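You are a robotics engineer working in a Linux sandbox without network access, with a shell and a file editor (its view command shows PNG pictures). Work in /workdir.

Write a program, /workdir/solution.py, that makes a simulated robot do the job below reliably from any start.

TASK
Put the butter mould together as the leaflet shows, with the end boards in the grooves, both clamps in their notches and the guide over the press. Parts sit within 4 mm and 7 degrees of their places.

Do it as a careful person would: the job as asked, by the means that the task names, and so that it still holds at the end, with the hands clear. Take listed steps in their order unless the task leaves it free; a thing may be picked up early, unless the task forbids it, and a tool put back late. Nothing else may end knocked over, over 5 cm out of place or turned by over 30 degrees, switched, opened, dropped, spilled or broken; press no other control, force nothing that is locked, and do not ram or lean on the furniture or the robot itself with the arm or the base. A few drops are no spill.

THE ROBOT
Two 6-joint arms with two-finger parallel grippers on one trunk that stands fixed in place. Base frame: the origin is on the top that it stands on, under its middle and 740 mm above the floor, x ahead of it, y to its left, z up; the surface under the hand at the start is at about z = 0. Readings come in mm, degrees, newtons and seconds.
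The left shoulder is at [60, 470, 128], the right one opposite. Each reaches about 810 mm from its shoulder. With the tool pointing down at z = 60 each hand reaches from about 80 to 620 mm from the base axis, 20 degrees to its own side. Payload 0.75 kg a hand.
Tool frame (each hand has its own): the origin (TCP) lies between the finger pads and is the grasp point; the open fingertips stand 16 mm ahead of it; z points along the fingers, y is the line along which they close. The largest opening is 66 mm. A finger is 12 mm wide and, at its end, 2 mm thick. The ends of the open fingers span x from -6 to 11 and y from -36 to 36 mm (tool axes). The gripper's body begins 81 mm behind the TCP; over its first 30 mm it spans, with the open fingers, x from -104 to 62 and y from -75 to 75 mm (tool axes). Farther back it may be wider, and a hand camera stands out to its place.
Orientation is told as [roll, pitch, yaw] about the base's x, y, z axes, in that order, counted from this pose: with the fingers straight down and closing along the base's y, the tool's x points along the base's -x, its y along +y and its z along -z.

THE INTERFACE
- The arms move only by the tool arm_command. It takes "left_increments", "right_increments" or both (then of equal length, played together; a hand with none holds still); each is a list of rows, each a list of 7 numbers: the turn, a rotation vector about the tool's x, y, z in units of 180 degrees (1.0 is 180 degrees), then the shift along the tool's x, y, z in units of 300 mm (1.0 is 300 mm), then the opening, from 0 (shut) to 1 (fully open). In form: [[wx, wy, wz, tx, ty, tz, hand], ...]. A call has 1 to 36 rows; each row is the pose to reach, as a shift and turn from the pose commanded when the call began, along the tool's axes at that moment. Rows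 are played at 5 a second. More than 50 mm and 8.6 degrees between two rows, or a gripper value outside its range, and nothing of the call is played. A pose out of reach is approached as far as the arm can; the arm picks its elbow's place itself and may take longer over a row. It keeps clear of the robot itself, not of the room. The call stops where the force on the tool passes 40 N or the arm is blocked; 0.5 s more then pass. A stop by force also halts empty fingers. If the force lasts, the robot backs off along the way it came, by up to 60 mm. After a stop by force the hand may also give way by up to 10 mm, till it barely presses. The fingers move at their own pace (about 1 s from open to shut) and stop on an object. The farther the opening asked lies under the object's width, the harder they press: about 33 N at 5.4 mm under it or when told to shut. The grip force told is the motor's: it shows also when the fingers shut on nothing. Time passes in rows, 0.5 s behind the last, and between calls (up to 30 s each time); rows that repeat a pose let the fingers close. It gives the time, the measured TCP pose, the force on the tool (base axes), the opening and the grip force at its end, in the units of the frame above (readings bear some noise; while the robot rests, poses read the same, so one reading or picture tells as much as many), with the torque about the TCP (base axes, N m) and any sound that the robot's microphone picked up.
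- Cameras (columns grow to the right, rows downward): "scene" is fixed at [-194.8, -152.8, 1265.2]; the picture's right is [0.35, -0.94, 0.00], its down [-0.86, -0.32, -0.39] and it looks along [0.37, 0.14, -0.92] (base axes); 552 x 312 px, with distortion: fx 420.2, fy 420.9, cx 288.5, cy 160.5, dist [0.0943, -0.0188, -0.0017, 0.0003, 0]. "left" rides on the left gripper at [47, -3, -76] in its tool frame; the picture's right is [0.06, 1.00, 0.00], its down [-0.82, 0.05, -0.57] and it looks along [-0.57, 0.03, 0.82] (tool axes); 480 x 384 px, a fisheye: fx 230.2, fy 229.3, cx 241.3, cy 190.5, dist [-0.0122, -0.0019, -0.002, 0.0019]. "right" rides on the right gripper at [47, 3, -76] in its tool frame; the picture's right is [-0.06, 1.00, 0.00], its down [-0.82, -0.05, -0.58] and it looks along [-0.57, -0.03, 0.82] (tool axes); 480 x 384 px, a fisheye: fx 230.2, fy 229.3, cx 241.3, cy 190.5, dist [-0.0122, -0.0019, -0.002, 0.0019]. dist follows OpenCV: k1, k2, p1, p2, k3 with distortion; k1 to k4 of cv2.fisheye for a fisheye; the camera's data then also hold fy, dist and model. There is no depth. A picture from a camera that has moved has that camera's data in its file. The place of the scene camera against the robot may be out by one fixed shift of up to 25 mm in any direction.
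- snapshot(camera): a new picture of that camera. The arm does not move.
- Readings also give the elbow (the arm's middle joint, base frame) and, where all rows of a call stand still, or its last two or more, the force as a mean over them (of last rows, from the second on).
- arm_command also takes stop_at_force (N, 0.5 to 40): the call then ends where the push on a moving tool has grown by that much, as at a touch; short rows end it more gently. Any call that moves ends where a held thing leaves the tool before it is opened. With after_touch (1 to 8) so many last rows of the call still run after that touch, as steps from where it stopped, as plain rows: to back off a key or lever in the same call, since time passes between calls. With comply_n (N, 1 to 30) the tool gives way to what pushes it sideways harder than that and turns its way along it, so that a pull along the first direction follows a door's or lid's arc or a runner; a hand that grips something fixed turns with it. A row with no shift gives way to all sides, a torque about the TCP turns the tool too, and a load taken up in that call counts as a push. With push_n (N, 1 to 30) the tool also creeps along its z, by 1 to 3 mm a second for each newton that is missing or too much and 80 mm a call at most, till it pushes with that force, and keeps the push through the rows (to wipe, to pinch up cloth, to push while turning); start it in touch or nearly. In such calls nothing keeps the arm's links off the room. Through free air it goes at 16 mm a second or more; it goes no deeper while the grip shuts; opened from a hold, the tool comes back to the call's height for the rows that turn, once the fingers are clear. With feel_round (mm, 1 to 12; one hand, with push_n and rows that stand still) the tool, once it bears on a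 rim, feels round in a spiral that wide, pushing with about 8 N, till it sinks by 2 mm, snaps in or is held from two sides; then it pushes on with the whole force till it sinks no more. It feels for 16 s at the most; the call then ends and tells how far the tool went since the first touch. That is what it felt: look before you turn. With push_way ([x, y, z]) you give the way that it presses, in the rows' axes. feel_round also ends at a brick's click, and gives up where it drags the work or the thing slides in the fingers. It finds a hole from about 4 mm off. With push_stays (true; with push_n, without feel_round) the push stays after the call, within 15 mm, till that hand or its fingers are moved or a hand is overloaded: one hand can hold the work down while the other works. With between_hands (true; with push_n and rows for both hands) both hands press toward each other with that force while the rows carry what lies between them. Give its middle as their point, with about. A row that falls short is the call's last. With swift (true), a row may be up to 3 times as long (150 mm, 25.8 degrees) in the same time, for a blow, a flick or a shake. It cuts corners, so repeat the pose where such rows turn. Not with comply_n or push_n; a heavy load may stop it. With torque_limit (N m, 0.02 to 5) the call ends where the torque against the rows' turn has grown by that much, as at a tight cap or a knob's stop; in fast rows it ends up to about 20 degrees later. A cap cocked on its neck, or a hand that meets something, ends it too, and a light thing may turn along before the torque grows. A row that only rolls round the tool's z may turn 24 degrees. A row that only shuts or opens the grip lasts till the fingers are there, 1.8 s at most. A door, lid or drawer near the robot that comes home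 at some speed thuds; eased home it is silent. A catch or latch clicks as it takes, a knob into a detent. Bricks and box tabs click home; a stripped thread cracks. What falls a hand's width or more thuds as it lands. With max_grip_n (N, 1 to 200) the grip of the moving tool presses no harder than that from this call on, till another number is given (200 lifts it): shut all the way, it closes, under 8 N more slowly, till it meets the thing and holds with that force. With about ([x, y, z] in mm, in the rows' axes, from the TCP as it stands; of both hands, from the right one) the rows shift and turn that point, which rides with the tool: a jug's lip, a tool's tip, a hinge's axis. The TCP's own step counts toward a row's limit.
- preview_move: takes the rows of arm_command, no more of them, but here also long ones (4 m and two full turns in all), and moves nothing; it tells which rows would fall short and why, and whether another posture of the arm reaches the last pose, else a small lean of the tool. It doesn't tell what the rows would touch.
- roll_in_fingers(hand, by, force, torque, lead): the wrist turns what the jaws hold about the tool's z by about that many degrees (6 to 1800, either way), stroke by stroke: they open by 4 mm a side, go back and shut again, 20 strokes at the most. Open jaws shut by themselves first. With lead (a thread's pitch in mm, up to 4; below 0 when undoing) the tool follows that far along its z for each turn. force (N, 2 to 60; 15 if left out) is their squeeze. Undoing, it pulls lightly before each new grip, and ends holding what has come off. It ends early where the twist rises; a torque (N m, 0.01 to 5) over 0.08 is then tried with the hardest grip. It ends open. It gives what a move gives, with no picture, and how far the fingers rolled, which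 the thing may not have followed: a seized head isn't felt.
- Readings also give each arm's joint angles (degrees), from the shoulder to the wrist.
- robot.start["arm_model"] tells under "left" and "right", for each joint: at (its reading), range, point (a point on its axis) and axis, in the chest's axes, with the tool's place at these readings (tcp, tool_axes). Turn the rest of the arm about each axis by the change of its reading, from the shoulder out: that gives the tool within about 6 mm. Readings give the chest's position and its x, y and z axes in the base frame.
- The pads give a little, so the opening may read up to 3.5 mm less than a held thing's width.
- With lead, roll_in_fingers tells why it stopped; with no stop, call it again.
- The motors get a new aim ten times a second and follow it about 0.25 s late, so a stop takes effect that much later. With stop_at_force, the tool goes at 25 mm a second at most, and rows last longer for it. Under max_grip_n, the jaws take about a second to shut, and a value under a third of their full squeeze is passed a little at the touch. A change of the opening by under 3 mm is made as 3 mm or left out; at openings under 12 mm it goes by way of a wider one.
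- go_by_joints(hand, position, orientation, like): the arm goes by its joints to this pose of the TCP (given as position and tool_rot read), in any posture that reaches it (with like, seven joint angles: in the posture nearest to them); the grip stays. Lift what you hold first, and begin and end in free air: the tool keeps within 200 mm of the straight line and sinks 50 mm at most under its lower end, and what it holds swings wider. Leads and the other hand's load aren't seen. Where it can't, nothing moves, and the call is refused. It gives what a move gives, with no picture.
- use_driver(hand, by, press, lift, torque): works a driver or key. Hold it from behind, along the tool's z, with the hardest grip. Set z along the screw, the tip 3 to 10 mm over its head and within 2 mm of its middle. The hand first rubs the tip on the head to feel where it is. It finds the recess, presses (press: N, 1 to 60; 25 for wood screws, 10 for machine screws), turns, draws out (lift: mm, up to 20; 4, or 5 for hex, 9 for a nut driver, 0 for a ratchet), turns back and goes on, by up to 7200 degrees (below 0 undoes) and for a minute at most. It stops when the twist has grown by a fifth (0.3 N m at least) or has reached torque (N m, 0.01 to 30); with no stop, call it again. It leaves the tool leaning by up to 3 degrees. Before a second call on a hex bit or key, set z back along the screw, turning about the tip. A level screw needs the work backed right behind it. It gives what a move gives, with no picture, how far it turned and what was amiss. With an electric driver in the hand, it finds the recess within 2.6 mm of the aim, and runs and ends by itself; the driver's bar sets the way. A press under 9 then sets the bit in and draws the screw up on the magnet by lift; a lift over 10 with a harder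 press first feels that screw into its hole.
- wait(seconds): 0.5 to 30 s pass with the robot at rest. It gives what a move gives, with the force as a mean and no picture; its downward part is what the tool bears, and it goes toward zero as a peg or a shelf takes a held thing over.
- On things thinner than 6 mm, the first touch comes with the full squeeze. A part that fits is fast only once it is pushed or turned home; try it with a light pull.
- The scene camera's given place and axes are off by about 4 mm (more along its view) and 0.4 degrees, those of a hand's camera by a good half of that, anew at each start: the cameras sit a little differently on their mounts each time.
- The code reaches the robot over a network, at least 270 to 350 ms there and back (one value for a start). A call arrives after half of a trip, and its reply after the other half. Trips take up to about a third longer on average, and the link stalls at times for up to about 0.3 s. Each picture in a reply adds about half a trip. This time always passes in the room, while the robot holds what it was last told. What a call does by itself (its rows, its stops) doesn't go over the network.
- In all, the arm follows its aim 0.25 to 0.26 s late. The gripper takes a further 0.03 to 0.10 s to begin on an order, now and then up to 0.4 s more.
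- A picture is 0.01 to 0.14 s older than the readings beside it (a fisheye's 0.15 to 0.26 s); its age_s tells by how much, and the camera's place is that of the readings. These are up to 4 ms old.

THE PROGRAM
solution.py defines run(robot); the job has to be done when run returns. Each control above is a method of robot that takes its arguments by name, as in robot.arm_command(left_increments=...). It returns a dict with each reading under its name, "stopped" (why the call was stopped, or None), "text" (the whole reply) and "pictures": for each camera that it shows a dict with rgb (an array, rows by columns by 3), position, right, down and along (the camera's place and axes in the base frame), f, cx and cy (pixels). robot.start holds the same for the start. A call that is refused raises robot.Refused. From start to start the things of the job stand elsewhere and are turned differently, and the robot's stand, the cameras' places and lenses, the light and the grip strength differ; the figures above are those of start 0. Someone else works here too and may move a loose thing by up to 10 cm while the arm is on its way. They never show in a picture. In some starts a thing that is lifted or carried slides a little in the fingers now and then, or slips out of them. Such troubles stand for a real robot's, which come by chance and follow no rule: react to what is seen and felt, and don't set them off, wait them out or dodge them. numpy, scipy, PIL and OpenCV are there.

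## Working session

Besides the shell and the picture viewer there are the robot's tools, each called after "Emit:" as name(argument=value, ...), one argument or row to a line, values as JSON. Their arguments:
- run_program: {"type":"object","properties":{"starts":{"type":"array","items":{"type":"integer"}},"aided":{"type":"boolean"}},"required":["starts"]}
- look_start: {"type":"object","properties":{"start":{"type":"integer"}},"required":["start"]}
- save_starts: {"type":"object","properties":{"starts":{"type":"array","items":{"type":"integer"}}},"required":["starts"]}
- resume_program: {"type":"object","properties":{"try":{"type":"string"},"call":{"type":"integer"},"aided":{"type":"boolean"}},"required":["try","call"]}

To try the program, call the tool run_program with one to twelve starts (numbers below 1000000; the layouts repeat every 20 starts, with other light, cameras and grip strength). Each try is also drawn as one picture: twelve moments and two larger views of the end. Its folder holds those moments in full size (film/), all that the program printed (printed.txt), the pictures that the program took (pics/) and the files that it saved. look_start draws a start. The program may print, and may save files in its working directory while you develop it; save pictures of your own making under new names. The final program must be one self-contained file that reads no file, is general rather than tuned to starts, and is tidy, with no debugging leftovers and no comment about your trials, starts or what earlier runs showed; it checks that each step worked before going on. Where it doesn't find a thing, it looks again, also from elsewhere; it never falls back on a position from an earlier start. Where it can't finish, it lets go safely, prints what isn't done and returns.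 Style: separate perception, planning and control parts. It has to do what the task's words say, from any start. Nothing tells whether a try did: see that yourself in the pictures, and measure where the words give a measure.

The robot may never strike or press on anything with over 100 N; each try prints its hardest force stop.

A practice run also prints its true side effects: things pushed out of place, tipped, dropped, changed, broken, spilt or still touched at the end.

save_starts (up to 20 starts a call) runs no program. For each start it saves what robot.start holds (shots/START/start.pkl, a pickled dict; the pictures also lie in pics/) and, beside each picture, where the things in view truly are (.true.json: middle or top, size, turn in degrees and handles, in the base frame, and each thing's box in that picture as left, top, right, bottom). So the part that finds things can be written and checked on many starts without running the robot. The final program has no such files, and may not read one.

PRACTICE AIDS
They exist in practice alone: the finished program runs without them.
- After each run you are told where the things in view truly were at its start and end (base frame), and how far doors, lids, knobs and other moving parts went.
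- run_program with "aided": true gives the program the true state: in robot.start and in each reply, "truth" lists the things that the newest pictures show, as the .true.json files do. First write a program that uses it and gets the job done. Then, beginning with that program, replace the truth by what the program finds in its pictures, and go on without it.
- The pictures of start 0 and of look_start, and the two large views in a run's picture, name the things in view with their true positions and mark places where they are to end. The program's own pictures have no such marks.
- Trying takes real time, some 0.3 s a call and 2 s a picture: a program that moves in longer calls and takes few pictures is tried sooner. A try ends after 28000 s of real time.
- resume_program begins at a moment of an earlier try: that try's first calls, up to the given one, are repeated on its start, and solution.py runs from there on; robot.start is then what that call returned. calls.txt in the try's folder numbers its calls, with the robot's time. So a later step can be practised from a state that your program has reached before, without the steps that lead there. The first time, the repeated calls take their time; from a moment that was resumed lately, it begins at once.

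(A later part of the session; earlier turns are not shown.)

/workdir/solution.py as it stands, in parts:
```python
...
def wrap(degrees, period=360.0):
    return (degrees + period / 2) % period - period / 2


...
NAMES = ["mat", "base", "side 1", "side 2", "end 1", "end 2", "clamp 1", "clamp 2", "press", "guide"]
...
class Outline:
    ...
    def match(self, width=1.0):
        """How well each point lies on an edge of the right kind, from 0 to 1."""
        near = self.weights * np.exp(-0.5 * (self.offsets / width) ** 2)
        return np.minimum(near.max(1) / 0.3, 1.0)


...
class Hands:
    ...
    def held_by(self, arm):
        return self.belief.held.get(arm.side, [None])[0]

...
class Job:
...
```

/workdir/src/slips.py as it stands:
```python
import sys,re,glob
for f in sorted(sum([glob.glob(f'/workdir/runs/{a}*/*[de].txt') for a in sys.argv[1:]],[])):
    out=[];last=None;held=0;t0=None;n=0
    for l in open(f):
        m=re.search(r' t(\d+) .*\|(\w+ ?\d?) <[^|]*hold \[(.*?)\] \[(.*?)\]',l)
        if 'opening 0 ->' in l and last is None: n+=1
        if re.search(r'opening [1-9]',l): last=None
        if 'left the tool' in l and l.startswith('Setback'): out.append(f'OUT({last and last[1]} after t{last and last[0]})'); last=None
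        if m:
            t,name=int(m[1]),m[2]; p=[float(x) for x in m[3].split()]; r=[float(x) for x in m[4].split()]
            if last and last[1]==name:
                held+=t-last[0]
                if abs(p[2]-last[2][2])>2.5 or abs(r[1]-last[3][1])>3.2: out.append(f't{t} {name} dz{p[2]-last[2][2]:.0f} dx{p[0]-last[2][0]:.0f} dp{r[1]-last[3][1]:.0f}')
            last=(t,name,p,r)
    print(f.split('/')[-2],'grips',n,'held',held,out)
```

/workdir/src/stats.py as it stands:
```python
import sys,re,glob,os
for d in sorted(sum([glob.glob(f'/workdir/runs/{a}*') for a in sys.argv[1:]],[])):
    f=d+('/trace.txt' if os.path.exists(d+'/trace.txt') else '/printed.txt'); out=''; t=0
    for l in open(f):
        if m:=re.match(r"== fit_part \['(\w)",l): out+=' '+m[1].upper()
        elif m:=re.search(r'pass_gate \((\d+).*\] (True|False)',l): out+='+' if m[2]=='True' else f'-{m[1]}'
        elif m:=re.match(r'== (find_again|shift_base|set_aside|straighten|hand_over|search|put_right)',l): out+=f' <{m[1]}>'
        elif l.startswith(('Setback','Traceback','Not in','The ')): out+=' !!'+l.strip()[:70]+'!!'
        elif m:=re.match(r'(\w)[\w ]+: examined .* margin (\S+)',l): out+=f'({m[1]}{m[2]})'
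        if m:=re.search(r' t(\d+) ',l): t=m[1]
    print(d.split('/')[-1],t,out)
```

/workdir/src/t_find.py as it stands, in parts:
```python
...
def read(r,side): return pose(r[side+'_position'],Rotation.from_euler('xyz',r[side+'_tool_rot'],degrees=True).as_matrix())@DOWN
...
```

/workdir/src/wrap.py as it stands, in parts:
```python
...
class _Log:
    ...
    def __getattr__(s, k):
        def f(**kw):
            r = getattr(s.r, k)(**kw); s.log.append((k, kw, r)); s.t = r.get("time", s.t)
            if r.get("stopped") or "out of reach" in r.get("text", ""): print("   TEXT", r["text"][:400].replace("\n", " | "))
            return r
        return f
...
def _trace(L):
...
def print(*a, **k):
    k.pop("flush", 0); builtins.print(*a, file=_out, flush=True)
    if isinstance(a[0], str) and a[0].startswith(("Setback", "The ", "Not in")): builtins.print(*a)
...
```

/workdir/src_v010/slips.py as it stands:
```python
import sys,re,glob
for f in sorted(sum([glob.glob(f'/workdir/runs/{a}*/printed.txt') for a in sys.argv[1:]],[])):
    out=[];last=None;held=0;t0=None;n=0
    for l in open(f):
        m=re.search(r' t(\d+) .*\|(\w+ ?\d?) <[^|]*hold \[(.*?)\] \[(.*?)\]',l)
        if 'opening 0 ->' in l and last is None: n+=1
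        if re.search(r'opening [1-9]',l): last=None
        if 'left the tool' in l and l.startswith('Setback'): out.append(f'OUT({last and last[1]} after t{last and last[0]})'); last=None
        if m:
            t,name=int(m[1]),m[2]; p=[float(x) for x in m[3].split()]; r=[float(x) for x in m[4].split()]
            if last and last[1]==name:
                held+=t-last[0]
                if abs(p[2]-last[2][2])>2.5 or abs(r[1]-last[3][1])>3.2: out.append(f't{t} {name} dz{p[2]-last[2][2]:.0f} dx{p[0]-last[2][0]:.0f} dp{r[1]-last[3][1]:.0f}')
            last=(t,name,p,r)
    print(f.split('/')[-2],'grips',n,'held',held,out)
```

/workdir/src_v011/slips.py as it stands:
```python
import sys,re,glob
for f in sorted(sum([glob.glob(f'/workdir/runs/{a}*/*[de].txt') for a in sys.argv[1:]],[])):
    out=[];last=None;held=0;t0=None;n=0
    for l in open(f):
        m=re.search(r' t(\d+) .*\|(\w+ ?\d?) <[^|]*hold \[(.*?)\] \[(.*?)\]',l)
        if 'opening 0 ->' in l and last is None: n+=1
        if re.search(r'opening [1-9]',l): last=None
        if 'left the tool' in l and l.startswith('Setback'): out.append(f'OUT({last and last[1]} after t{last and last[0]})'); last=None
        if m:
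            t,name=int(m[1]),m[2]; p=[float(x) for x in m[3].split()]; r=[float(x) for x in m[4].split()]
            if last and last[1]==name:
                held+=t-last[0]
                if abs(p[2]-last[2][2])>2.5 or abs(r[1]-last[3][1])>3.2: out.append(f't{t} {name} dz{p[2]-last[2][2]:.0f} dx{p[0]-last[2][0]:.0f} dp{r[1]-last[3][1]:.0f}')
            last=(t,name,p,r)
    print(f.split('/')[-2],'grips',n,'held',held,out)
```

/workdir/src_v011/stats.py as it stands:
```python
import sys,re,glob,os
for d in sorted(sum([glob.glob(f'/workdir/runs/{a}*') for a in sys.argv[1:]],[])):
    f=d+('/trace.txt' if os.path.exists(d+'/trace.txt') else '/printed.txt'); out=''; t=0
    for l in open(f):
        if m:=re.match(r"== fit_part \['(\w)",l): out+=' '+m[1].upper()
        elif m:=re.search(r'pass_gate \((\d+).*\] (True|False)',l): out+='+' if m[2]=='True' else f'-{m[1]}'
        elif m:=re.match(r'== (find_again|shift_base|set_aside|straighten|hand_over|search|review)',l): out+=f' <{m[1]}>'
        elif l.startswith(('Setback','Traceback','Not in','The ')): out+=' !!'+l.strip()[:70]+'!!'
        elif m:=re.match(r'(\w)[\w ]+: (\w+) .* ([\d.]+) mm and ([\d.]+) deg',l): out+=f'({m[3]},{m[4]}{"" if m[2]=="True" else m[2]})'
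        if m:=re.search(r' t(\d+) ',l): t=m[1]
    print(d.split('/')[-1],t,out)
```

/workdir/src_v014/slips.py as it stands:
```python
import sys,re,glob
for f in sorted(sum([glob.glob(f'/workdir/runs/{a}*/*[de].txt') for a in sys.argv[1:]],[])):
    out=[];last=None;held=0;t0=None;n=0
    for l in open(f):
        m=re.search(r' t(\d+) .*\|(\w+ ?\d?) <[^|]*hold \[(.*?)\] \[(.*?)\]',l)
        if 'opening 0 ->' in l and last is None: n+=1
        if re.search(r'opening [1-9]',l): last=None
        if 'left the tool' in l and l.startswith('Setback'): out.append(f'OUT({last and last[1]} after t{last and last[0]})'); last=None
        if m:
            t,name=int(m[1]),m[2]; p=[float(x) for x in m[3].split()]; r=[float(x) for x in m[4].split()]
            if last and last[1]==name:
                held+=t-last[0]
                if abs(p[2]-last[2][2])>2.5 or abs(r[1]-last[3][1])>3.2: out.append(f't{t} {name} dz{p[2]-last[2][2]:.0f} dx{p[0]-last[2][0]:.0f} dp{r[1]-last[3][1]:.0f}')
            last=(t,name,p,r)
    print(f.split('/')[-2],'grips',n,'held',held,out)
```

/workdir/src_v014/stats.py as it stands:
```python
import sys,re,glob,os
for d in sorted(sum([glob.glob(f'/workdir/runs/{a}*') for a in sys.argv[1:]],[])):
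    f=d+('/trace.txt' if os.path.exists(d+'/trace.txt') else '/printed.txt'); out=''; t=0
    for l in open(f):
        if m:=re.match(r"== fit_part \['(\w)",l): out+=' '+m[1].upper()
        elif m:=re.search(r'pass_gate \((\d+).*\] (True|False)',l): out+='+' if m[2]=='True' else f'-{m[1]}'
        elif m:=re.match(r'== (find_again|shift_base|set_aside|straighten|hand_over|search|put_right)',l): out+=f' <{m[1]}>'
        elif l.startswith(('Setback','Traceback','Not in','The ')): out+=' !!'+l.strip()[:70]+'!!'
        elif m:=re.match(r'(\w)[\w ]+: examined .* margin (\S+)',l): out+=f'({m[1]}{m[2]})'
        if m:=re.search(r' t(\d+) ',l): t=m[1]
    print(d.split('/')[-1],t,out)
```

```bash
cd /workdir; for f in runs/010_start21/printed.txt runs/010_start35/printed.txt; do echo $f; grep -B4 -A1 "TEXT.*left the tool\|^Setback.*left the tool" $f | cut -c1-230 | head -14; done; sed -i 's/<\[^|\]\*hold/<[^|]*hold/' src/slips.py; python3 src/slips.py 010 011 012 013 014 016
```

```text
runs/010_start21/printed.txt
== put_down []
    #275 l n28 at[374.3 116.6 122.2] miss[-0.2  2.3  1.5][-0.6  0.3  0.3] F[ 1.7 -1.8  3.1] w13.3
  #276 v68 t615 l 0.2s d[ 1.  -1.2 -0.7]   |side 2 <-1:0.86 3:0.87> [-0.5  2.  -0.2] 2.5/3 hold [-4.2 -0.1 67.5] [   1.3   11.3 -179.5]
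   TEXT time: 617.6 | left_position: [379.5, 122.8, 101.6] | left_tool_rot: [1.4, 13.5, -87.5] | left_wrist_force: [-1.1, 1.2, 2.7] | left_moment: [0.09, 0.19, -0.01] | left_grip_width: 0.0 | left_gripper_force: 24.5 | left_joint 
Setback: the left arm was stopped: stopped in row 7 (left hand): the held thing left the tool; the commanded pose is now the measured one
    #278 opening 0 -> 0.0 f24.3 at[373.2 112.   99.3]
runs/010_start35/printed.txt
  #337 v103 t764 r 1.8s d[-1.  -1.   0.2] BASE SIDE1 SIDE2 END1 END2 CLAMP1  |base <-71:0.44 -66:0.46 -74:0.46> [-0.1  2.4  0.6] 1.8/1 |clamp 2 <1:0.77 -2:0.76> [-1.4  1.5 -0.4] 2.1/2 hold [-3.2 -0.  47.5] [   0.2   12.  -179.8]
  #338 v104 t764 r 1.4s d[-0.   0.   0.3] BASE SIDE1 SIDE2 END1 END2 CLAMP1  |base <-70:0.44 -70:0.45 -76:0.45> [-0.1  2.4  0.6] 1.8/1 |clamp 2 <1:0.75 -2:0.75> [-1.4  1.5 -0.2] 2.1/2 hold [-3.2 -0.  47.6] [   0.3   12.  -179.8]
== find_again ['base']
   TEXT time: 774.8 | left_position: [316.2, 439.9, 240.8] | left_tool_rot: [-5.9, 0.2, -2.9] | left_wrist_force: [0.1, 0.2, -0.1] | left_moment: [0.0, 0.1, -0.02] | left_grip_width: 66.0 | left_gripper_force: 0.1 | left_joint ang
Setback: the right arm was stopped: stopped in row 19 (right hand): the held thing left the tool; the commanded pose is now the measured one
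    #340 opening 0 -> 0.0 f14.7 at[ 352.  -179.2  249.6]
010_start21 grips 5 held 434 ['t223 side 1 dz3 dx0 dp0', 't344 side 1 dz4 dx-2 dp2', 't346 side 1 dz1 dx1 dp-4', 't447 side 2 dz5 dx0 dp-0', 't567 side 2 dz-1 dx-1 dp3', 't601 side 2 dz-1 dx-0 dp4', 'OUT(side 2 after t615)']
010_start30 grips 13 held 721 ['t827 clamp 2 dz-3 dx1 dp-2']
010_start31 grips 11 held 301 []
010_start35 grips 15 held 933 ['t129 side 2 dz6 dx0 dp0', 't180 end 1 dz6 dx-2 dp-5', 't204 end 1 dz0 dx-0 dp-10', 't316 end 2 dz10 dx2 dp0', 't419 end 2 dz3 dx1 dp-2', 't549 clamp 1 dz-7 dx0 dp1', 't577 clamp 1 dz-12 dx1 dp1', 't600 clamp 1 dz-1 dx-0 dp-4', 't604 clamp 1 dz1 dx0 dp-3', 't731 clamp 2 dz7 dx-0 dp-0', 'OUT(clamp 2 after t764)', 't1203 clamp 2 dz3 dx-0 dp-1']
010_start36 grips 12 held 1198 ['t695 clamp 2 dz-0 dx2 dp-8']
010_start39 grips 48 held 0 []
011_start41 grips 9 held 294 []
011_start43 grips 9 held 283 ['t537 press dz-1 dx-0 dp-4']
011_start55 grips 10 held 352 ['t428 clamp 2 dz0 dx-6 dp-6', 't449 clamp 2 dz-1 dx5 dp5', 't465 clamp 2 dz-1 dx2 dp13', 't478 clamp 2 dz3 dx2 dp4']
011_start59 grips 10 held 277 []
012_start60 grips 0 held 0 []
012_start60 grips 9 held 317 ['t402 clamp 1 dz-0 dx-1 dp4']
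012_start62 grips 0 held 0 []
012_start62 grips 9 held 365 ['t159 side 2 dz6 dx-0 dp-2', 't377 clamp 1 dz4 dx-0 dp-1', 't498 clamp 2 dz4 dx-0 dp-1']
012_start65 grips 0 held 0 []
012_start65 grips 9 held 311 []
012_start66 grips 0 held 0 []
012_start66 grips 10 held 454 ['t580 clamp 2 dz0 dx3 dp5']
012_start67 grips 0 held 0 []
012_start67 grips 9 held 303 ['t114 side 1 dz6 dx0 dp-2', 't328 end 2 dz10 dx2 dp-2']
012_start68 grips 0 held 0 []
012_start68 grips 9 held 292 ['t350 clamp 1 dz6 dx3 dp-0', 't500 press dz4 dx0 dp-1', 't526 press dz-0 dx0 dp-5']
013_start62 grips 0 held 0 []
013_start62 grips 9 held 311 ['t173 side 2 dz6 dx-0 dp0', 't242 end 1 dz3 dx-1 dp-5']
013_start65 grips 0 held 0 []
013_start65 grips 9 held 300 []
013_start66 grips 0 held 0 []
013_start66 grips 9 held 366 []
013_start69 grips 0 held 0 []
013_start69 grips 9 held 310 ['t449 clamp 2 dz5 dx1 dp-2']
014_start70 grips 0 held 0 []
014_start70 grips 10 held 322 []
014_start71 grips 0 held 0 []
014_start71 grips 11 held 360 []
014_start72 grips 0 held 0 ['OUT(None after tNone)']
014_start72 grips 11 held 350 ['t468 clamp 1 dz2 dx2 dp4', 'OUT(press after t607)', 't752 guide dz4 dx1 dp-3']
014_start73 grips 0 held 0 []
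014_start73 grips 11 held 355 []
014_start74 grips 0 held 0 []
014_start74 grips 9 held 346 ['t331 end 2 dz5 dx1 dp-2']
014_start76 grips 0 held 0 []
014_start76 grips 10 held 362 []
014_start77 grips 0 held 0 []
014_start77 grips 8 held 355 []
014_start78 grips 0 held 0 []
014_start78 grips 9 held 331 ['t576 press dz3 dx1 dp-1']
016_start70 grips 0 held 0 []
016_start70 grips 9 held 382 []
016_start71 grips 0 held 0 []
016_start71 grips 10 held 347 ['t490 clamp 1 dz-2 dx2 dp-3']
016_start74 grips 0 held 0 []
016_start74 grips 9 held 335 ['t225 side 2 dz3 dx0 dp0', 't664 press dz3 dx1 dp-0']
016_start76 grips 0 held 0 []
016_start76 grips 9 held 341 []
```

```bash
cd /workdir; cat > src/x_drop.py <<'EOF'

# ---- development: let parts fall on their way to the mould
class _Dropper(_Log):
    job = None
    def arm_command(s, **kw):
        (key, rows), = kw.items(); call = _Log.__getattr__(s, "arm_command")
        arm = s.job.arms[key.split("_")[0]]; name = s.job.hands.held_by(arm)
        if name in s.drops and len(rows) > 12 and rows[0][6] == 0:
            s.drops.remove(name); k = min(int(2 + s.rng.random() * (len(rows) - 6)), 27); o = min((arm.width + 22) / 66, 1.0)
            rows = rows[:k] + [r[:6] + [o] for r in rows[k:k + 2] + 2 * rows[k + 1:k + 2]] + 4 * [rows[k + 1][:6] + [0.0]]
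            print("== DROP", name, "at row", k); r = dict(call(**{key: rows})); r["stopped"] = "DROP " + name
            return r
        return call(**kw)
def run(robot):
    L = _Dropper(robot); L.views = []; _trace(L)
    L.rng = np.random.default_rng(int(abs(robot.start["left_position"][0]) * 10 + abs(robot.start["right_position"][1]) * 1000) + _SEED)
    L.drops = [str(L.rng.choice(NAMES[2:6])), str(L.rng.choice(NAMES[6:] + NAMES[8:]))]
    try:
        L.job = Job(L); L.job.run()
    except Exception:
        traceback.print_exc(file=sys.stdout); print(traceback.format_exc())
    finally:
        if type(robot).__name__ != "Replay": pickle.dump((L.log, L.views), open("log.pkl", "wb"))
EOF
cat > build.sh <<'EOF'
#!/bin/bash
cd /workdir; cat src/p[0-9]_*.py > solution.py; [ "$1" = final ] || cat src/wrap.py >> solution.py
[ "$1" = drop ] && { cat src/x_drop.py >> solution.py; echo "_SEED = ${2:-0}" >> solution.py; }
python3 -c "import ast;ast.parse(open('solution.py').read())"; wc -l solution.py
EOF
python3 - <<'EOF'
s=open('src/stats.py').read()
s=s.replace("hand_over|search|put_right)',l): out+=f' <{m[1]}>'","hand_over|search|put_right|roll_on|put_down)',l): out+=f' <{m[1]}>'").replace("l.strip()[:70]","l.strip().replace('Setback: ','')[:70]")
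s=s.replace("elif m:=re.match(r'(\\w)[\\w ]+: examined","elif '-v' in sys.argv and (m:=re.match(r'(\\w)[\\w ]+: examined").replace("margin (\\S+)',l): out","margin (\\S+)',l)): out")
open('src/stats.py','w').write(s)
EOF
python3 src/stats.py 016; rm -rf src_v016; cp -r src src_v016; ./build.sh drop 1; df -h /workdir | tail -1; du -sh runs
```

```text
016_start70 857  <find_again> <find_again> <shift_base> S+ S-9+ E+ E+ C <hand_over>+-8+ C++ P+ G++ !!The mould is put together.!!
016_start71 783  <set_aside> <put_down> <shift_base> S+ S+ E+ E+ C++ C++ P+ G++ !!The mould is put together.!!
016_start74 782  <find_again> <find_again> <shift_base> S+ S+ E+ E+ C++ C++ P+ G++ !!The mould is put together.!!
016_start76 771  <shift_base> S+ S+ E+ E+ C <hand_over>++ C++ P+ G++ !!The mould is put together.!!
2508 solution.py
/dev/vda        252G  5.7G   76G   7% /
4.2G	runs
```

Emit:
run_program(
  starts=[60,41,62,43,4,65,66,67,68,69],
  aided=true,
)

```text
start 60: the program ran to its end; ended at 1069 s after 365 calls; force stops 0; side effects: none; picture: runs/017_start60/film.png
truly, at the start (base frame, mm): butter mould base middle [219.0, -3.0, 22.0], turned -10.0 degrees; long mould side middle [264.0, 174.0, 48.0], turned -180.0 degrees; mould end board middle [221.0, -162.0, 44.0], turned -90.0 degrees; mould clamp middle [263.0, -311.0, 19.0], turned -115.0 degrees; long mould side middle [263.0, 249.0, 48.0], turned 0.0 degrees; mould end board middle [221.0, -227.0, 44.0], turned -90.0 degrees; mould clamp middle [362.0, -294.0, 25.0], turned 21.0 degrees; butter press middle [400.0, 242.0, 61.0], turned -89.0 degrees; press guide middle [433.0, 92.0, 25.0], turned 180.0 degrees; butter mould board middle [320.0, 9.0, 12.0], turned -90.0 degrees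; butter mould leaflet middle [650.0, -80.0, 133.0], turned -94.0 degrees
truly, at the end (base frame, mm): butter mould base middle [245.0, -2.0, 22.0], turned -1.0 degrees; long mould side middle [245.0, 40.0, 62.0], turned 179.0 degrees; mould end board middle [184.0, -1.0, 66.0], turned -1.0 degrees; mould clamp middle [167.0, 0.0, 89.0], turned -1.0 degrees; long mould side middle [243.0, -44.0, 62.0], turned -1.0 degrees; mould end board middle [305.0, -4.0, 67.0], turned 179.0 degrees; mould clamp middle [320.0, -4.0, 91.0], turned 179.0 degrees; butter press middle [242.0, -2.0, 84.0], turned -1.0 degrees; press guide middle [505.0, 94.0, 14.0], turned 1.0 degrees
Setback: the right arm was stopped: DROP end 2
Setback: the left arm was stopped: DROP guide
Setback: there is no way to take the guide
Setback: there is no way to take the guide
Setback: there is no way to take the guide
Setback: there is no way to take the guide
Setback: there is no way to take the guide
Setback: there is no way to take the guide
Setback: there is no way to take the guide
Setback: there is no way to take the guide
Setback: there is no way to take the guide
Setback: there is no way to take the guide
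Not in place: guide

start 41: the program ran to its end; ended at 2787 s after 1201 calls; force stops 0; side effects: none; picture: runs/017_start41/film.png
truly, at the start (base frame, mm): butter mould base middle [249.0, 5.0, 23.0], turned -86.0 degrees; long mould side middle [249.0, 170.0, 48.0], turned -176.0 degrees; mould end board middle [225.0, -167.0, 44.0], turned -86.0 degrees; mould clamp middle [330.0, -293.0, 19.0], turned -86.0 degrees; long mould side middle [244.0, 245.0, 48.0], turned 4.0 degrees; mould end board middle [229.0, -232.0, 44.0], turned -86.0 degrees; mould clamp middle [423.0, -231.0, 25.0], turned 12.0 degrees; butter press middle [285.0, 337.0, 55.0], turned 76.0 degrees; press guide middle [410.0, -43.0, 25.0], turned -105.0 degrees; butter mould board middle [314.0, 9.0, 12.0], turned -86.0 degrees; butter mould leaflet middle [631.0, -93.0, 133.0], turned -91.0 degrees
truly, at the end (base frame, mm): butter mould base middle [246.0, -10.0, 23.0], turned -75.0 degrees; long mould side middle [287.0, 0.0, 63.0], turned 104.0 degrees; mould end board middle [262.0, -68.0, 68.0], turned -75.0 degrees; mould clamp middle [330.0, -293.0, 19.0], turned -86.0 degrees; long mould side middle [207.0, -21.0, 63.0], turned -75.0 degrees; mould end board middle [226.0, 46.0, 74.0], turned 105.0 degrees; mould clamp middle [423.0, -232.0, 25.0], turned 12.0 degrees; butter press middle [287.0, 339.0, 55.0], turned 76.0 degrees; press guide middle [409.0, -43.0, 25.0], turned -105.0 degrees
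Setback: the right arm was stopped: DROP end 2
Setback: the part in the seat end +x didn't sit right
Setback: the part in the seat side +y didn't sit right
Setback: the part in the seat end +x didn't sit right
Setback: the end 2 doesn't go in
Setback: the part in the seat side +y didn't sit right
Setback: the part in the seat end +x didn't sit right
Setback: the part in the seat end +x didn't sit right
Setback: the part in the seat side +y didn't sit right
Setback: the part in the seat end +x didn't sit right
Setback: the part in the seat end +x didn't sit right
Setback: the part in the seat end +x didn't sit right
Not in place: end +x, clamp -x, clamp +x, press, guide

start 62: the program ran to its end; ended at 1043 s after 415 calls; force stops 0; side effects: none; picture: runs/017_start62/film.png
truly, at the start (base frame, mm): butter mould base middle [218.0, 3.0, 23.0], turned 35.0 degrees; long mould side middle [268.0, 161.0, 48.0], turned 174.0 degrees; mould end board middle [189.0, -167.0, 44.0], turned -96.0 degrees; mould clamp middle [289.0, -314.0, 19.0], turned 112.0 degrees; long mould side middle [275.0, 236.0, 48.0], turned -6.0 degrees; mould end board middle [183.0, -232.0, 44.0], turned -96.0 degrees; mould clamp middle [387.0, -306.0, 25.0], turned -13.0 degrees; butter press middle [416.0, 147.0, 61.0], turned 91.0 degrees; press guide middle [409.0, -15.0, 25.0], turned 167.0 degrees; butter mould board middle [306.0, -8.0, 12.0], turned -96.0 degrees; butter mould leaflet middle [648.0, -110.0, 133.0], turned -85.0 degrees
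truly, at the end (base frame, mm): butter mould base middle [242.0, 2.0, 23.0], turned 34.0 degrees; long mould side middle [218.0, 36.0, 63.0], turned -146.0 degrees; mould end board middle [192.0, -34.0, 68.0], turned 34.0 degrees; mould clamp middle [178.0, -42.0, 91.0], turned -146.0 degrees; long mould side middle [266.0, -34.0, 63.0], turned 34.0 degrees; mould end board middle [292.0, 34.0, 68.0], turned -146.0 degrees; mould clamp middle [305.0, 44.0, 91.0], turned -146.0 degrees; butter press middle [241.0, 1.0, 85.0], turned 35.0 degrees; press guide middle [241.0, 1.0, 102.0], turned -145.0 degrees
Setback: the left arm was stopped: DROP side 1
Setback: the left arm was stopped: DROP press
The mould is put together.

start 43: the program ran to its end; ended at 993 s after 391 calls; force stops 0; side effects: none; picture: runs/017_start43/film.png
truly, at the start (base frame, mm): butter mould base middle [217.0, 11.0, 22.0], turned 90.0 degrees; long mould side middle [295.0, 159.0, 48.0], turned 178.0 degrees; mould end board middle [241.0, -175.0, 44.0], turned -92.0 degrees; mould clamp middle [405.0, -196.0, 30.0], turned 117.0 degrees; long mould side middle [297.0, 234.0, 48.0], turned -2.0 degrees; mould end board middle [240.0, -240.0, 44.0], turned -92.0 degrees; mould clamp middle [403.0, -307.0, 19.0], turned -91.0 degrees; butter press middle [463.0, 200.0, 61.0], turned 93.0 degrees; press guide middle [440.0, 22.0, 25.0], turned 43.0 degrees; butter mould board middle [346.0, -7.0, 12.0], turned -92.0 degrees; butter mould leaflet middle [654.0, 20.0, 133.0], turned -96.0 degrees
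truly, at the end (base frame, mm): butter mould base middle [252.0, -20.0, 23.0], turned 89.0 degrees; long mould side middle [210.0, -19.0, 63.0], turned -91.0 degrees; mould end board middle [252.0, -80.0, 68.0], turned -91.0 degrees; mould clamp middle [253.0, 57.0, 91.0], turned -91.0 degrees; long mould side middle [294.0, -20.0, 63.0], turned 89.0 degrees; mould end board middle [252.0, 41.0, 68.0], turned 89.0 degrees; mould clamp middle [252.0, -96.0, 91.0], turned -91.0 degrees; butter press middle [252.0, -18.0, 85.0], turned 90.0 degrees; press guide middle [252.0, -19.0, 102.0], turned -90.0 degrees
Setback: the right arm was stopped: DROP end 1
Setback: the left arm was stopped: DROP guide
The mould is put together.

start 4: the program ran to its end; ended at 2057 s after 951 calls; force stops 0; side effects: none; picture: runs/017_start4/film.png
truly, at the start (base frame, mm): butter mould base middle [196.0, 52.0, 21.0], turned 150.0 degrees; long mould side middle [286.0, 186.0, 48.0], turned -180.0 degrees; mould end board middle [244.0, -149.0, 44.0], turned -90.0 degrees; mould clamp middle [494.0, -148.0, 30.0], turned -178.0 degrees; long mould side middle [285.0, 261.0, 48.0], turned 0.0 degrees; mould end board middle [244.0, -214.0, 44.0], turned -90.0 degrees; mould clamp middle [434.0, -170.0, 30.0], turned -3.0 degrees; butter press middle [451.0, 207.0, 61.0], turned -86.0 degrees; press guide middle [426.0, -1.0, 25.0], turned 159.0 degrees; butter mould board middle [342.0, 21.0, 12.0], turned -90.0 degrees; butter mould leaflet middle [634.0, -25.0, 133.0], turned -88.0 degrees
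truly, at the end (base frame, mm): butter mould base middle [270.0, 54.0, 23.0], turned 170.0 degrees; long mould side middle [277.0, 96.0, 63.0], turned 170.0 degrees; mould end board middle [211.0, 65.0, 68.0], turned -10.0 degrees; mould clamp middle [194.0, 69.0, 91.0], turned 170.0 degrees; long mould side middle [262.0, 13.0, 63.0], turned -10.0 degrees; mould end board middle [329.0, 43.0, 68.0], turned -10.0 degrees; mould clamp middle [346.0, 40.0, 91.0], turned -10.0 degrees; butter press middle [485.0, 110.0, 36.0], turned -173.0 degrees; press guide middle [433.0, -86.0, 25.0], turned 150.0 degrees
Setback: the left arm was stopped: DROP side 2
Setback: the left arm was stopped: DROP press
Setback: there is no way to take the press
Setback: the guide is no longer under the hand
Setback: there is no way to take a press to its seat
Setback: there is no way to take a press to its seat
Setback: there is no way to take a press to its seat
Setback: there is no way to take a press to its seat
Setback: there is no way to take a press to its seat
Setback: there is no way to take a press to its seat
Setback: there is no way to take a press to its seat
Setback: there is no way to take a press to its seat
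Not in place: press, guide

start 65: the program ran to its end; ended at 928 s after 378 calls; force stops 0; side effects: none; picture: runs/017_start65/film.png
truly, at the start (base frame, mm): butter mould base middle [198.0, -66.0, 22.0], turned 164.0 degrees; long mould side middle [262.0, 135.0, 48.0], turned -178.0 degrees; mould end board middle [230.0, -201.0, 44.0], turned -88.0 degrees; mould clamp middle [317.0, -327.0, 25.0], turned 175.0 degrees; long mould side middle [260.0, 210.0, 48.0], turned 2.0 degrees; mould end board middle [232.0, -266.0, 44.0], turned -88.0 degrees; mould clamp middle [397.0, -247.0, 30.0], turned 141.0 degrees; butter press middle [427.0, 161.0, 61.0], turned -84.0 degrees; press guide middle [417.0, 24.0, 25.0], turned -162.0 degrees; butter mould board middle [323.0, -28.0, 12.0], turned -88.0 degrees; butter mould leaflet middle [665.0, -30.0, 133.0], turned -103.0 degrees
truly, at the end (base frame, mm): butter mould base middle [261.0, -52.0, 23.0], turned 164.0 degrees; long mould side middle [272.0, -11.0, 63.0], turned 164.0 degrees; mould end board middle [318.0, -69.0, 68.0], turned -16.0 degrees; mould clamp middle [187.0, -30.0, 91.0], turned 164.0 degrees; long mould side middle [248.0, -92.0, 63.0], turned -16.0 degrees; mould end board middle [202.0, -34.0, 68.0], turned -16.0 degrees; mould clamp middle [334.0, -73.0, 91.0], turned 164.0 degrees; butter press middle [260.0, -52.0, 85.0], turned -16.0 degrees; press guide middle [260.0, -52.0, 102.0], turned -16.0 degrees
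Setback: the right arm was stopped: DROP end 2
Setback: the left arm was stopped: DROP guide
The mould is put together.

start 66: the program ran to its end; ended at 913 s after 379 calls; force stops 0; side effects: none; picture: runs/017_start66/film.png
truly, at the start (base frame, mm): butter mould base middle [199.0, -48.0, 21.0], turned -176.0 degrees; long mould side middle [290.0, 160.0, 48.0], turned 180.0 degrees; mould end board middle [245.0, -175.0, 44.0], turned -90.0 degrees; mould clamp middle [253.0, -333.0, 19.0], turned 45.0 degrees; long mould side middle [290.0, 235.0, 48.0], turned 0.0 degrees; mould end board middle [245.0, -240.0, 44.0], turned -90.0 degrees; mould clamp middle [399.0, -265.0, 25.0], turned 120.0 degrees; butter press middle [330.0, 328.0, 50.0], turned 19.0 degrees; press guide middle [406.0, -62.0, 25.0], turned -140.0 degrees; butter mould board middle [345.0, -5.0, 12.0], turned -90.0 degrees; butter mould leaflet middle [657.0, 91.0, 133.0], turned -83.0 degrees
truly, at the end (base frame, mm): butter mould base middle [260.0, -8.0, 23.0], turned 105.0 degrees; long mould side middle [301.0, 2.0, 63.0], turned 105.0 degrees; mould end board middle [243.0, 49.0, 68.0], turned 105.0 degrees; mould clamp middle [281.0, -83.0, 91.0], turned 105.0 degrees; long mould side middle [219.0, -20.0, 63.0], turned -74.0 degrees; mould end board middle [275.0, -67.0, 68.0], turned -75.0 degrees; mould clamp middle [239.0, 65.0, 91.0], turned 105.0 degrees; butter press middle [260.0, -9.0, 85.0], turned -75.0 degrees; press guide middle [260.0, -10.0, 102.0], turned 105.0 degrees
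Setback: the right arm was stopped: DROP end 1
Setback: the right arm was stopped: DROP clamp 2
The mould is put together.

start 67: the program ran to its end; ended at 1203 s after 460 calls; force stops 0; side effects: none; picture: runs/017_start67/film.png
truly, at the start (base frame, mm): butter mould base middle [198.0, 8.0, 23.0], turned -121.0 degrees; long mould side middle [290.0, 160.0, 48.0], turned 180.0 degrees; mould end board middle [245.0, -175.0, 44.0], turned -90.0 degrees; mould clamp middle [358.0, -307.0, 25.0], turned -27.0 degrees; long mould side middle [290.0, 235.0, 48.0], turned 0.0 degrees; mould end board middle [245.0, -240.0, 44.0], turned -90.0 degrees; mould clamp middle [487.0, -194.0, 30.0], turned 168.0 degrees; butter press middle [347.0, 320.0, 50.0], turned -3.0 degrees; press guide middle [431.0, -50.0, 25.0], turned 156.0 degrees; butter mould board middle [345.0, -5.0, 12.0], turned -90.0 degrees; butter mould leaflet middle [640.0, -1.0, 133.0], turned -91.0 degrees
truly, at the end (base frame, mm): butter mould base middle [245.0, -20.0, 23.0], turned -92.0 degrees; long mould side middle [203.0, -18.0, 63.0], turned -92.0 degrees; mould end board middle [242.0, -80.0, 68.0], turned -91.0 degrees; mould clamp middle [247.0, 58.0, 91.0], turned 89.0 degrees; long mould side middle [287.0, -21.0, 63.0], turned 89.0 degrees; mould end board middle [246.0, 40.0, 68.0], turned 88.0 degrees; mould clamp middle [243.0, -97.0, 91.0], turned 88.0 degrees; butter press middle [245.0, -20.0, 85.0], turned -92.0 degrees; press guide middle [245.0, -20.0, 102.0], turned 89.0 degrees
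Setback: the left arm was stopped: DROP side 2
Setback: the left arm was stopped: DROP press
Setback: the part in the seat clamp +x didn't sit right
The mould is put together.

start 68: the program ran to its end; ended at 2356 s after 999 calls; force stops 0; side effects: none; picture: runs/017_start68/film.png
truly, at the start (base frame, mm): butter mould base middle [239.0, 3.0, 22.0], turned 9.0 degrees; long mould side middle [281.0, 161.0, 48.0], turned -178.0 degrees; mould end board middle [248.0, -175.0, 44.0], turned -88.0 degrees; mould clamp middle [393.0, -308.0, 25.0], turned -176.0 degrees; long mould side middle [278.0, 236.0, 48.0], turned 2.0 degrees; mould end board middle [251.0, -240.0, 44.0], turned -88.0 degrees; mould clamp middle [225.0, -327.0, 25.0], turned 154.0 degrees; butter press middle [258.0, 322.0, 56.0], turned 77.0 degrees; press guide middle [440.0, -19.0, 25.0], turned 149.0 degrees; butter mould board middle [342.0, -1.0, 12.0], turned -88.0 degrees; butter mould leaflet middle [651.0, 65.0, 133.0], turned -93.0 degrees
truly, at the end (base frame, mm): butter mould base middle [260.0, 27.0, 22.0], turned -1.0 degrees; long mould side middle [260.0, 69.0, 62.0], turned 179.0 degrees; mould end board middle [94.0, -97.0, 5.0], turned -40.0 degrees; mould clamp middle [393.0, -308.0, 25.0], turned -177.0 degrees; long mould side middle [258.0, -15.0, 62.0], turned -1.0 degrees; mould end board middle [199.0, 28.0, 66.0], turned -2.0 degrees; mould clamp middle [320.0, -192.0, 30.0], turned -178.0 degrees; butter press middle [258.0, 322.0, 56.0], turned 77.0 degrees; press guide middle [440.0, -18.0, 25.0], turned 149.0 degrees
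Setback: the right arm was stopped: DROP end 1
Setback: there is no way to take a end to its seat
Setback: there is no way to take a end to its seat
Setback: there is no way to take a end to its seat
Setback: there is no way to take a end to its seat
Setback: there is no way to take a end to its seat
Setback: there is no way to take a end to its seat
Setback: there is no way to take a end to its seat
Setback: there is no way to take a end to its seat
Setback: there is no way to take a end to its seat
Setback: there is no way to take a end to its seat
Setback: there is no way to take a end to its seat
Not in place: end +x, clamp -x, clamp +x, press, guide

start 69: the program ran to its end; ended at 902 s after 373 calls; force stops 0; side effects: none; picture: runs/017_start69/film.png
truly, at the start (base frame, mm): butter mould base middle [201.0, -13.0, 21.0], turned -157.0 degrees; long mould side middle [294.0, 162.0, 48.0], turned 178.0 degrees; mould end board middle [239.0, -171.0, 44.0], turned -92.0 degrees; mould clamp middle [433.0, -121.0, 30.0], turned 62.0 degrees; long mould side middle [296.0, 237.0, 48.0], turned -2.0 degrees; mould end board middle [237.0, -236.0, 44.0], turned -92.0 degrees; mould clamp middle [248.0, -316.0, 25.0], turned -155.0 degrees; butter press middle [265.0, 322.0, 56.0], turned -104.0 degrees; press guide middle [435.0, 59.0, 25.0], turned -139.0 degrees; butter mould board middle [344.0, -4.0, 12.0], turned -92.0 degrees; butter mould leaflet middle [663.0, 55.0, 133.0], turned -91.0 degrees
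truly, at the end (base frame, mm): butter mould base middle [269.0, -7.0, 23.0], turned -167.0 degrees; long mould side middle [259.0, 34.0, 63.0], turned -167.0 degrees; mould end board middle [210.0, -22.0, 68.0], turned 13.0 degrees; mould clamp middle [343.0, 10.0, 91.0], turned -167.0 degrees; long mould side middle [278.0, -48.0, 63.0], turned 13.0 degrees; mould end board middle [327.0, 5.0, 68.0], turned -167.0 degrees; mould clamp middle [193.0, -24.0, 91.0], turned 13.0 degrees; butter press middle [268.0, -7.0, 85.0], turned -167.0 degrees; press guide middle [268.0, -7.0, 102.0], turned -167.0 degrees
Setback: the left arm was stopped: DROP side 2
Setback: the left arm was stopped: stopped in row 8 (left hand): the held thing left the tool; the commanded pose is now the measured one
Setback: the left arm was stopped: DROP guide
The mould is put together.
```

```bash
cd /workdir; python3 src/stats.py 017 | sed 's/\( *!![^!]*!!\)\1\+/\1.../g' | cut -c1-900; for s in 60 4 68; do echo "--- $s"; grep -A400 "== DROP \(guide\|press\|end 1\)" runs/017_start$s/trace.txt | grep "^==\|Setback" | head -24 | cut -c1-150; done
```

```text
017_start4 2049  <shift_base> S+ S !!the left arm was stopped: DROP side 2!! S+ E+ E+ C++ C++ P !!the left arm was stopped: DROP press!! P <find_again> !!there is no way to take the press!! P <set_aside> !!the guide is no longer under the hand!! P <set_aside> <put_down> <set_aside> <put_down> <set_aside> <put_down> <set_aside> <put_down> !!there is no way to take a press to its seat!! P <set_aside> <put_down> <set_aside> <put_down> <set_aside> <put_down> <set_aside> <put_down> !!there is no way to take a press to its seat!! P <set_aside> <put_down> <set_aside> <put_down> <set_aside> <put_down> <set_aside> <put_down> !!there is no way to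 take a press to its seat!! P <set_aside> <put_down> <set_aside> <put_down> <set_aside> <put_down> <set_aside> <put_down> !!there is no way to take a press to its seat!! P <set_aside> <put_down> <set_aside> <put_down> <set_aside> <put_down> <set_aside> <pu
017_start41 2781  <shift_base> S+ S+ E+ E !!the right arm was stopped: DROP end 2!! E+++ <put_right> !!the part in the seat end +x didn't sit right!! E+++++ <put_right> <straighten> !!the part in the seat side +y didn't sit right!! <put_right> !!the part in the seat end +x didn't sit right!! E++++++++ !!the end 2 doesn't go in!! <put_down> <put_right> <straighten> !!the part in the seat side +y didn't sit right!! E+++++++ <put_right> !!the part in the seat end +x didn't sit right!! E++ <put_right> !!the part in the seat end +x didn't sit right!! E-65+++++ <put_right> <straighten> !!the part in the seat side +y didn't sit right!! <put_right> !!the part in the seat end +x didn't sit right!! E+++ <put_right> !!the part in the seat end +x didn't sit right!! E++ <put_right> !!the part in the seat end +x didn't sit right!! !!Not in place: end +x, clamp -x, clamp +x, press, guide!!
017_start43 986  <shift_base> S+ S+ E !!the right arm was stopped: DROP end 1!! E <find_again> <find_again>+ E+ C++ C++ P+ G !!the left arm was stopped: DROP guide!! G++ !!The mould is put together.!!
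017_start60 1056  <shift_base> S+ S+ E+ E !!the right arm was stopped: DROP end 2!! E+ C++ C++ P+ G !!the left arm was stopped: DROP guide!! G <set_aside> !!there is no way to take the guide!! G !!there is no way to take the guide!! G <set_aside> !!there is no way to take the guide!! G <set_aside> !!there is no way to take the guide!! G <set_aside> !!there is no way to take the guide!! G <set_aside> !!there is no way to take the guide!! G <set_aside> !!there is no way to take the guide!! G <set_aside> !!there is no way to take the guide!! G <set_aside> !!there is no way to take the guide!! G <set_aside> !!there is no way to take the guide!! !!Not in place: guide!!
017_start62 1037  <shift_base> S !!the left arm was stopped: DROP side 1!! S <hand_over>+ S+ E+ E+ C+-8+ C++ P !!the left arm was stopped: DROP press!! P <hand_over>+ G++ !!The mould is put together.!!
017_start65 921  <shift_base> S+ S+ E+ E !!the right arm was stopped: DROP end 2!! E <roll_on> <hand_over>+ C++ C++ P+ G !!the left arm was stopped: DROP guide!! G <hand_over>++ !!The mould is put together.!!
017_start66 907  <shift_base> S+ S+ E !!the right arm was stopped: DROP end 1!! E <roll_on> <hand_over>+ E+ C++ C !!the right arm was stopped: DROP clamp 2!! C++ P+ G++ !!The mould is put together.!!
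017_start67 1197  <shift_base> S+ S !!the left arm was stopped: DROP side 2!! S <hand_over>+ E+ E+ C++ C++ P !!the left arm was stopped: DROP press!! <put_right> !!the part in the seat clamp +x didn't sit right!! C++ P <hand_over>+ G++ !!The mould is put together.!!
017_start68 2350  <shift_base> S+ S+ E !!the right arm was stopped: DROP end 1!! E+ E <set_aside> <put_down> <set_aside> <put_down> <set_aside> <put_down> <set_aside> <put_down> !!there is no way to take a end to its seat!! E <set_aside> <put_down> <set_aside> <put_down> <set_aside> <put_down> <set_aside> <put_down> !!there is no way to take a end to its seat!! E <set_aside> <put_down> <set_aside> <put_down> <set_aside> <put_down> <set_aside> <put_down> !!there is no way to take a end to its seat!! E <set_aside> <put_down> <set_aside> <put_down> <set_aside> <put_down> <set_aside> <put_down> !!there is no way to take a end to its seat!! E <set_aside> <put_down> <set_aside> <put_down> <set_aside> <put_down> <set_aside> <put_down> !!there is no way to take a end to its seat!! E <set_aside> <put_down> <set_aside> <put_down> <set_aside> <put_down> <set_aside> <put_down> !!there is no way to t
017_start69 894  <shift_base> S+ S !!the left arm was stopped: DROP side 2!! S !!the left arm was stopped: stopped in row 8 (left hand): the held thing!! S+ E+ E+ C++ C++ P+ G !!the left arm was stopped: DROP guide!! G++ !!The mould is put together.!!
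--- 60
== DROP guide at row 9
Setback: the left arm was stopped: DROP guide
== find guide scene #291 True 6s q0.78 [182.6  83.5  13.8] lean 0 [-2.4 -1.5 -0. ] 0.1/180
== fit_part ['guide']
== set_aside ['guide']
Setback: there is no way to take the guide
== fit_part ['guide']
== find guide left #308 True 3s q0.84 [186.8  84.4  13.7] lean 179 [ 1.8 -0.6 -0.3] 179.4/180
Setback: there is no way to take the guide
== fit_part ['guide']
== set_aside ['guide']
Setback: there is no way to take the guide
== fit_part ['guide']
== set_aside ['guide']
Setback: there is no way to take the guide
== fit_part ['guide']
== set_aside ['guide']
Setback: there is no way to take the guide
== fit_part ['guide']
== set_aside ['guide']
Setback: there is no way to take the guide
== fit_part ['guide']
== set_aside ['guide']
Setback: there is no way to take the guide
--- 4
== DROP press at row 25
Setback: the left arm was stopped: DROP press
== find press scene #264 True 4s q0.88 [-36.4  47.2 157.1] lean 4 [1.7 0.2 0.3] 4.4/7
== fit_part ['press']
== find press left #272 False 2s 
== find_again ['press']
== find press left #272 False 3s 
== find press scene #274 True 4s q0.87 [127.3  79.3  65. ] lean 4 [-15.7  -9.6  28.2] 4.1/123
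== find press left #276 True 4s q0.92 [145.   87.9  32.7] lean 123 [ 1.4 -1.2 -2.9] 123.3/123
Setback: there is no way to take the press
== fit_part ['press']
== set_aside ['guide']
== take ['guide']
Setback: the guide is no longer under the hand
== fit_part ['press']
== set_aside ['guide']
== take ['guide']
== put_down []
== set_aside ['guide']
== take ['guide']
== put_down []
== set_aside ['guide']
== take ['guide']
== put_down []
--- 68
== DROP end 1 at row 23
Setback: the right arm was stopped: DROP end 1
== find end 1 scene #97 True 3s q0.98 [-251.6  -87.5    5.5] lean 90 [-0.8  0.4 -0. ] 90.0/90
== fit_part ['end']
== take ['end 2']
== fit_part ['end']
== set_aside ['clamp 1']
== take ['clamp 1']
== put_down []
== set_aside ['clamp 1']
== take ['clamp 1']
== put_down []
== set_aside ['clamp 1']
== take ['clamp 1']
== put_down []
== set_aside ['clamp 1']
== take ['clamp 1']
== put_down []
Setback: there is no way to take a end to its seat
== fit_part ['end']
== set_aside ['clamp 1']
== take ['clamp 1']
== put_down []
== set_aside ['clamp 1']
```

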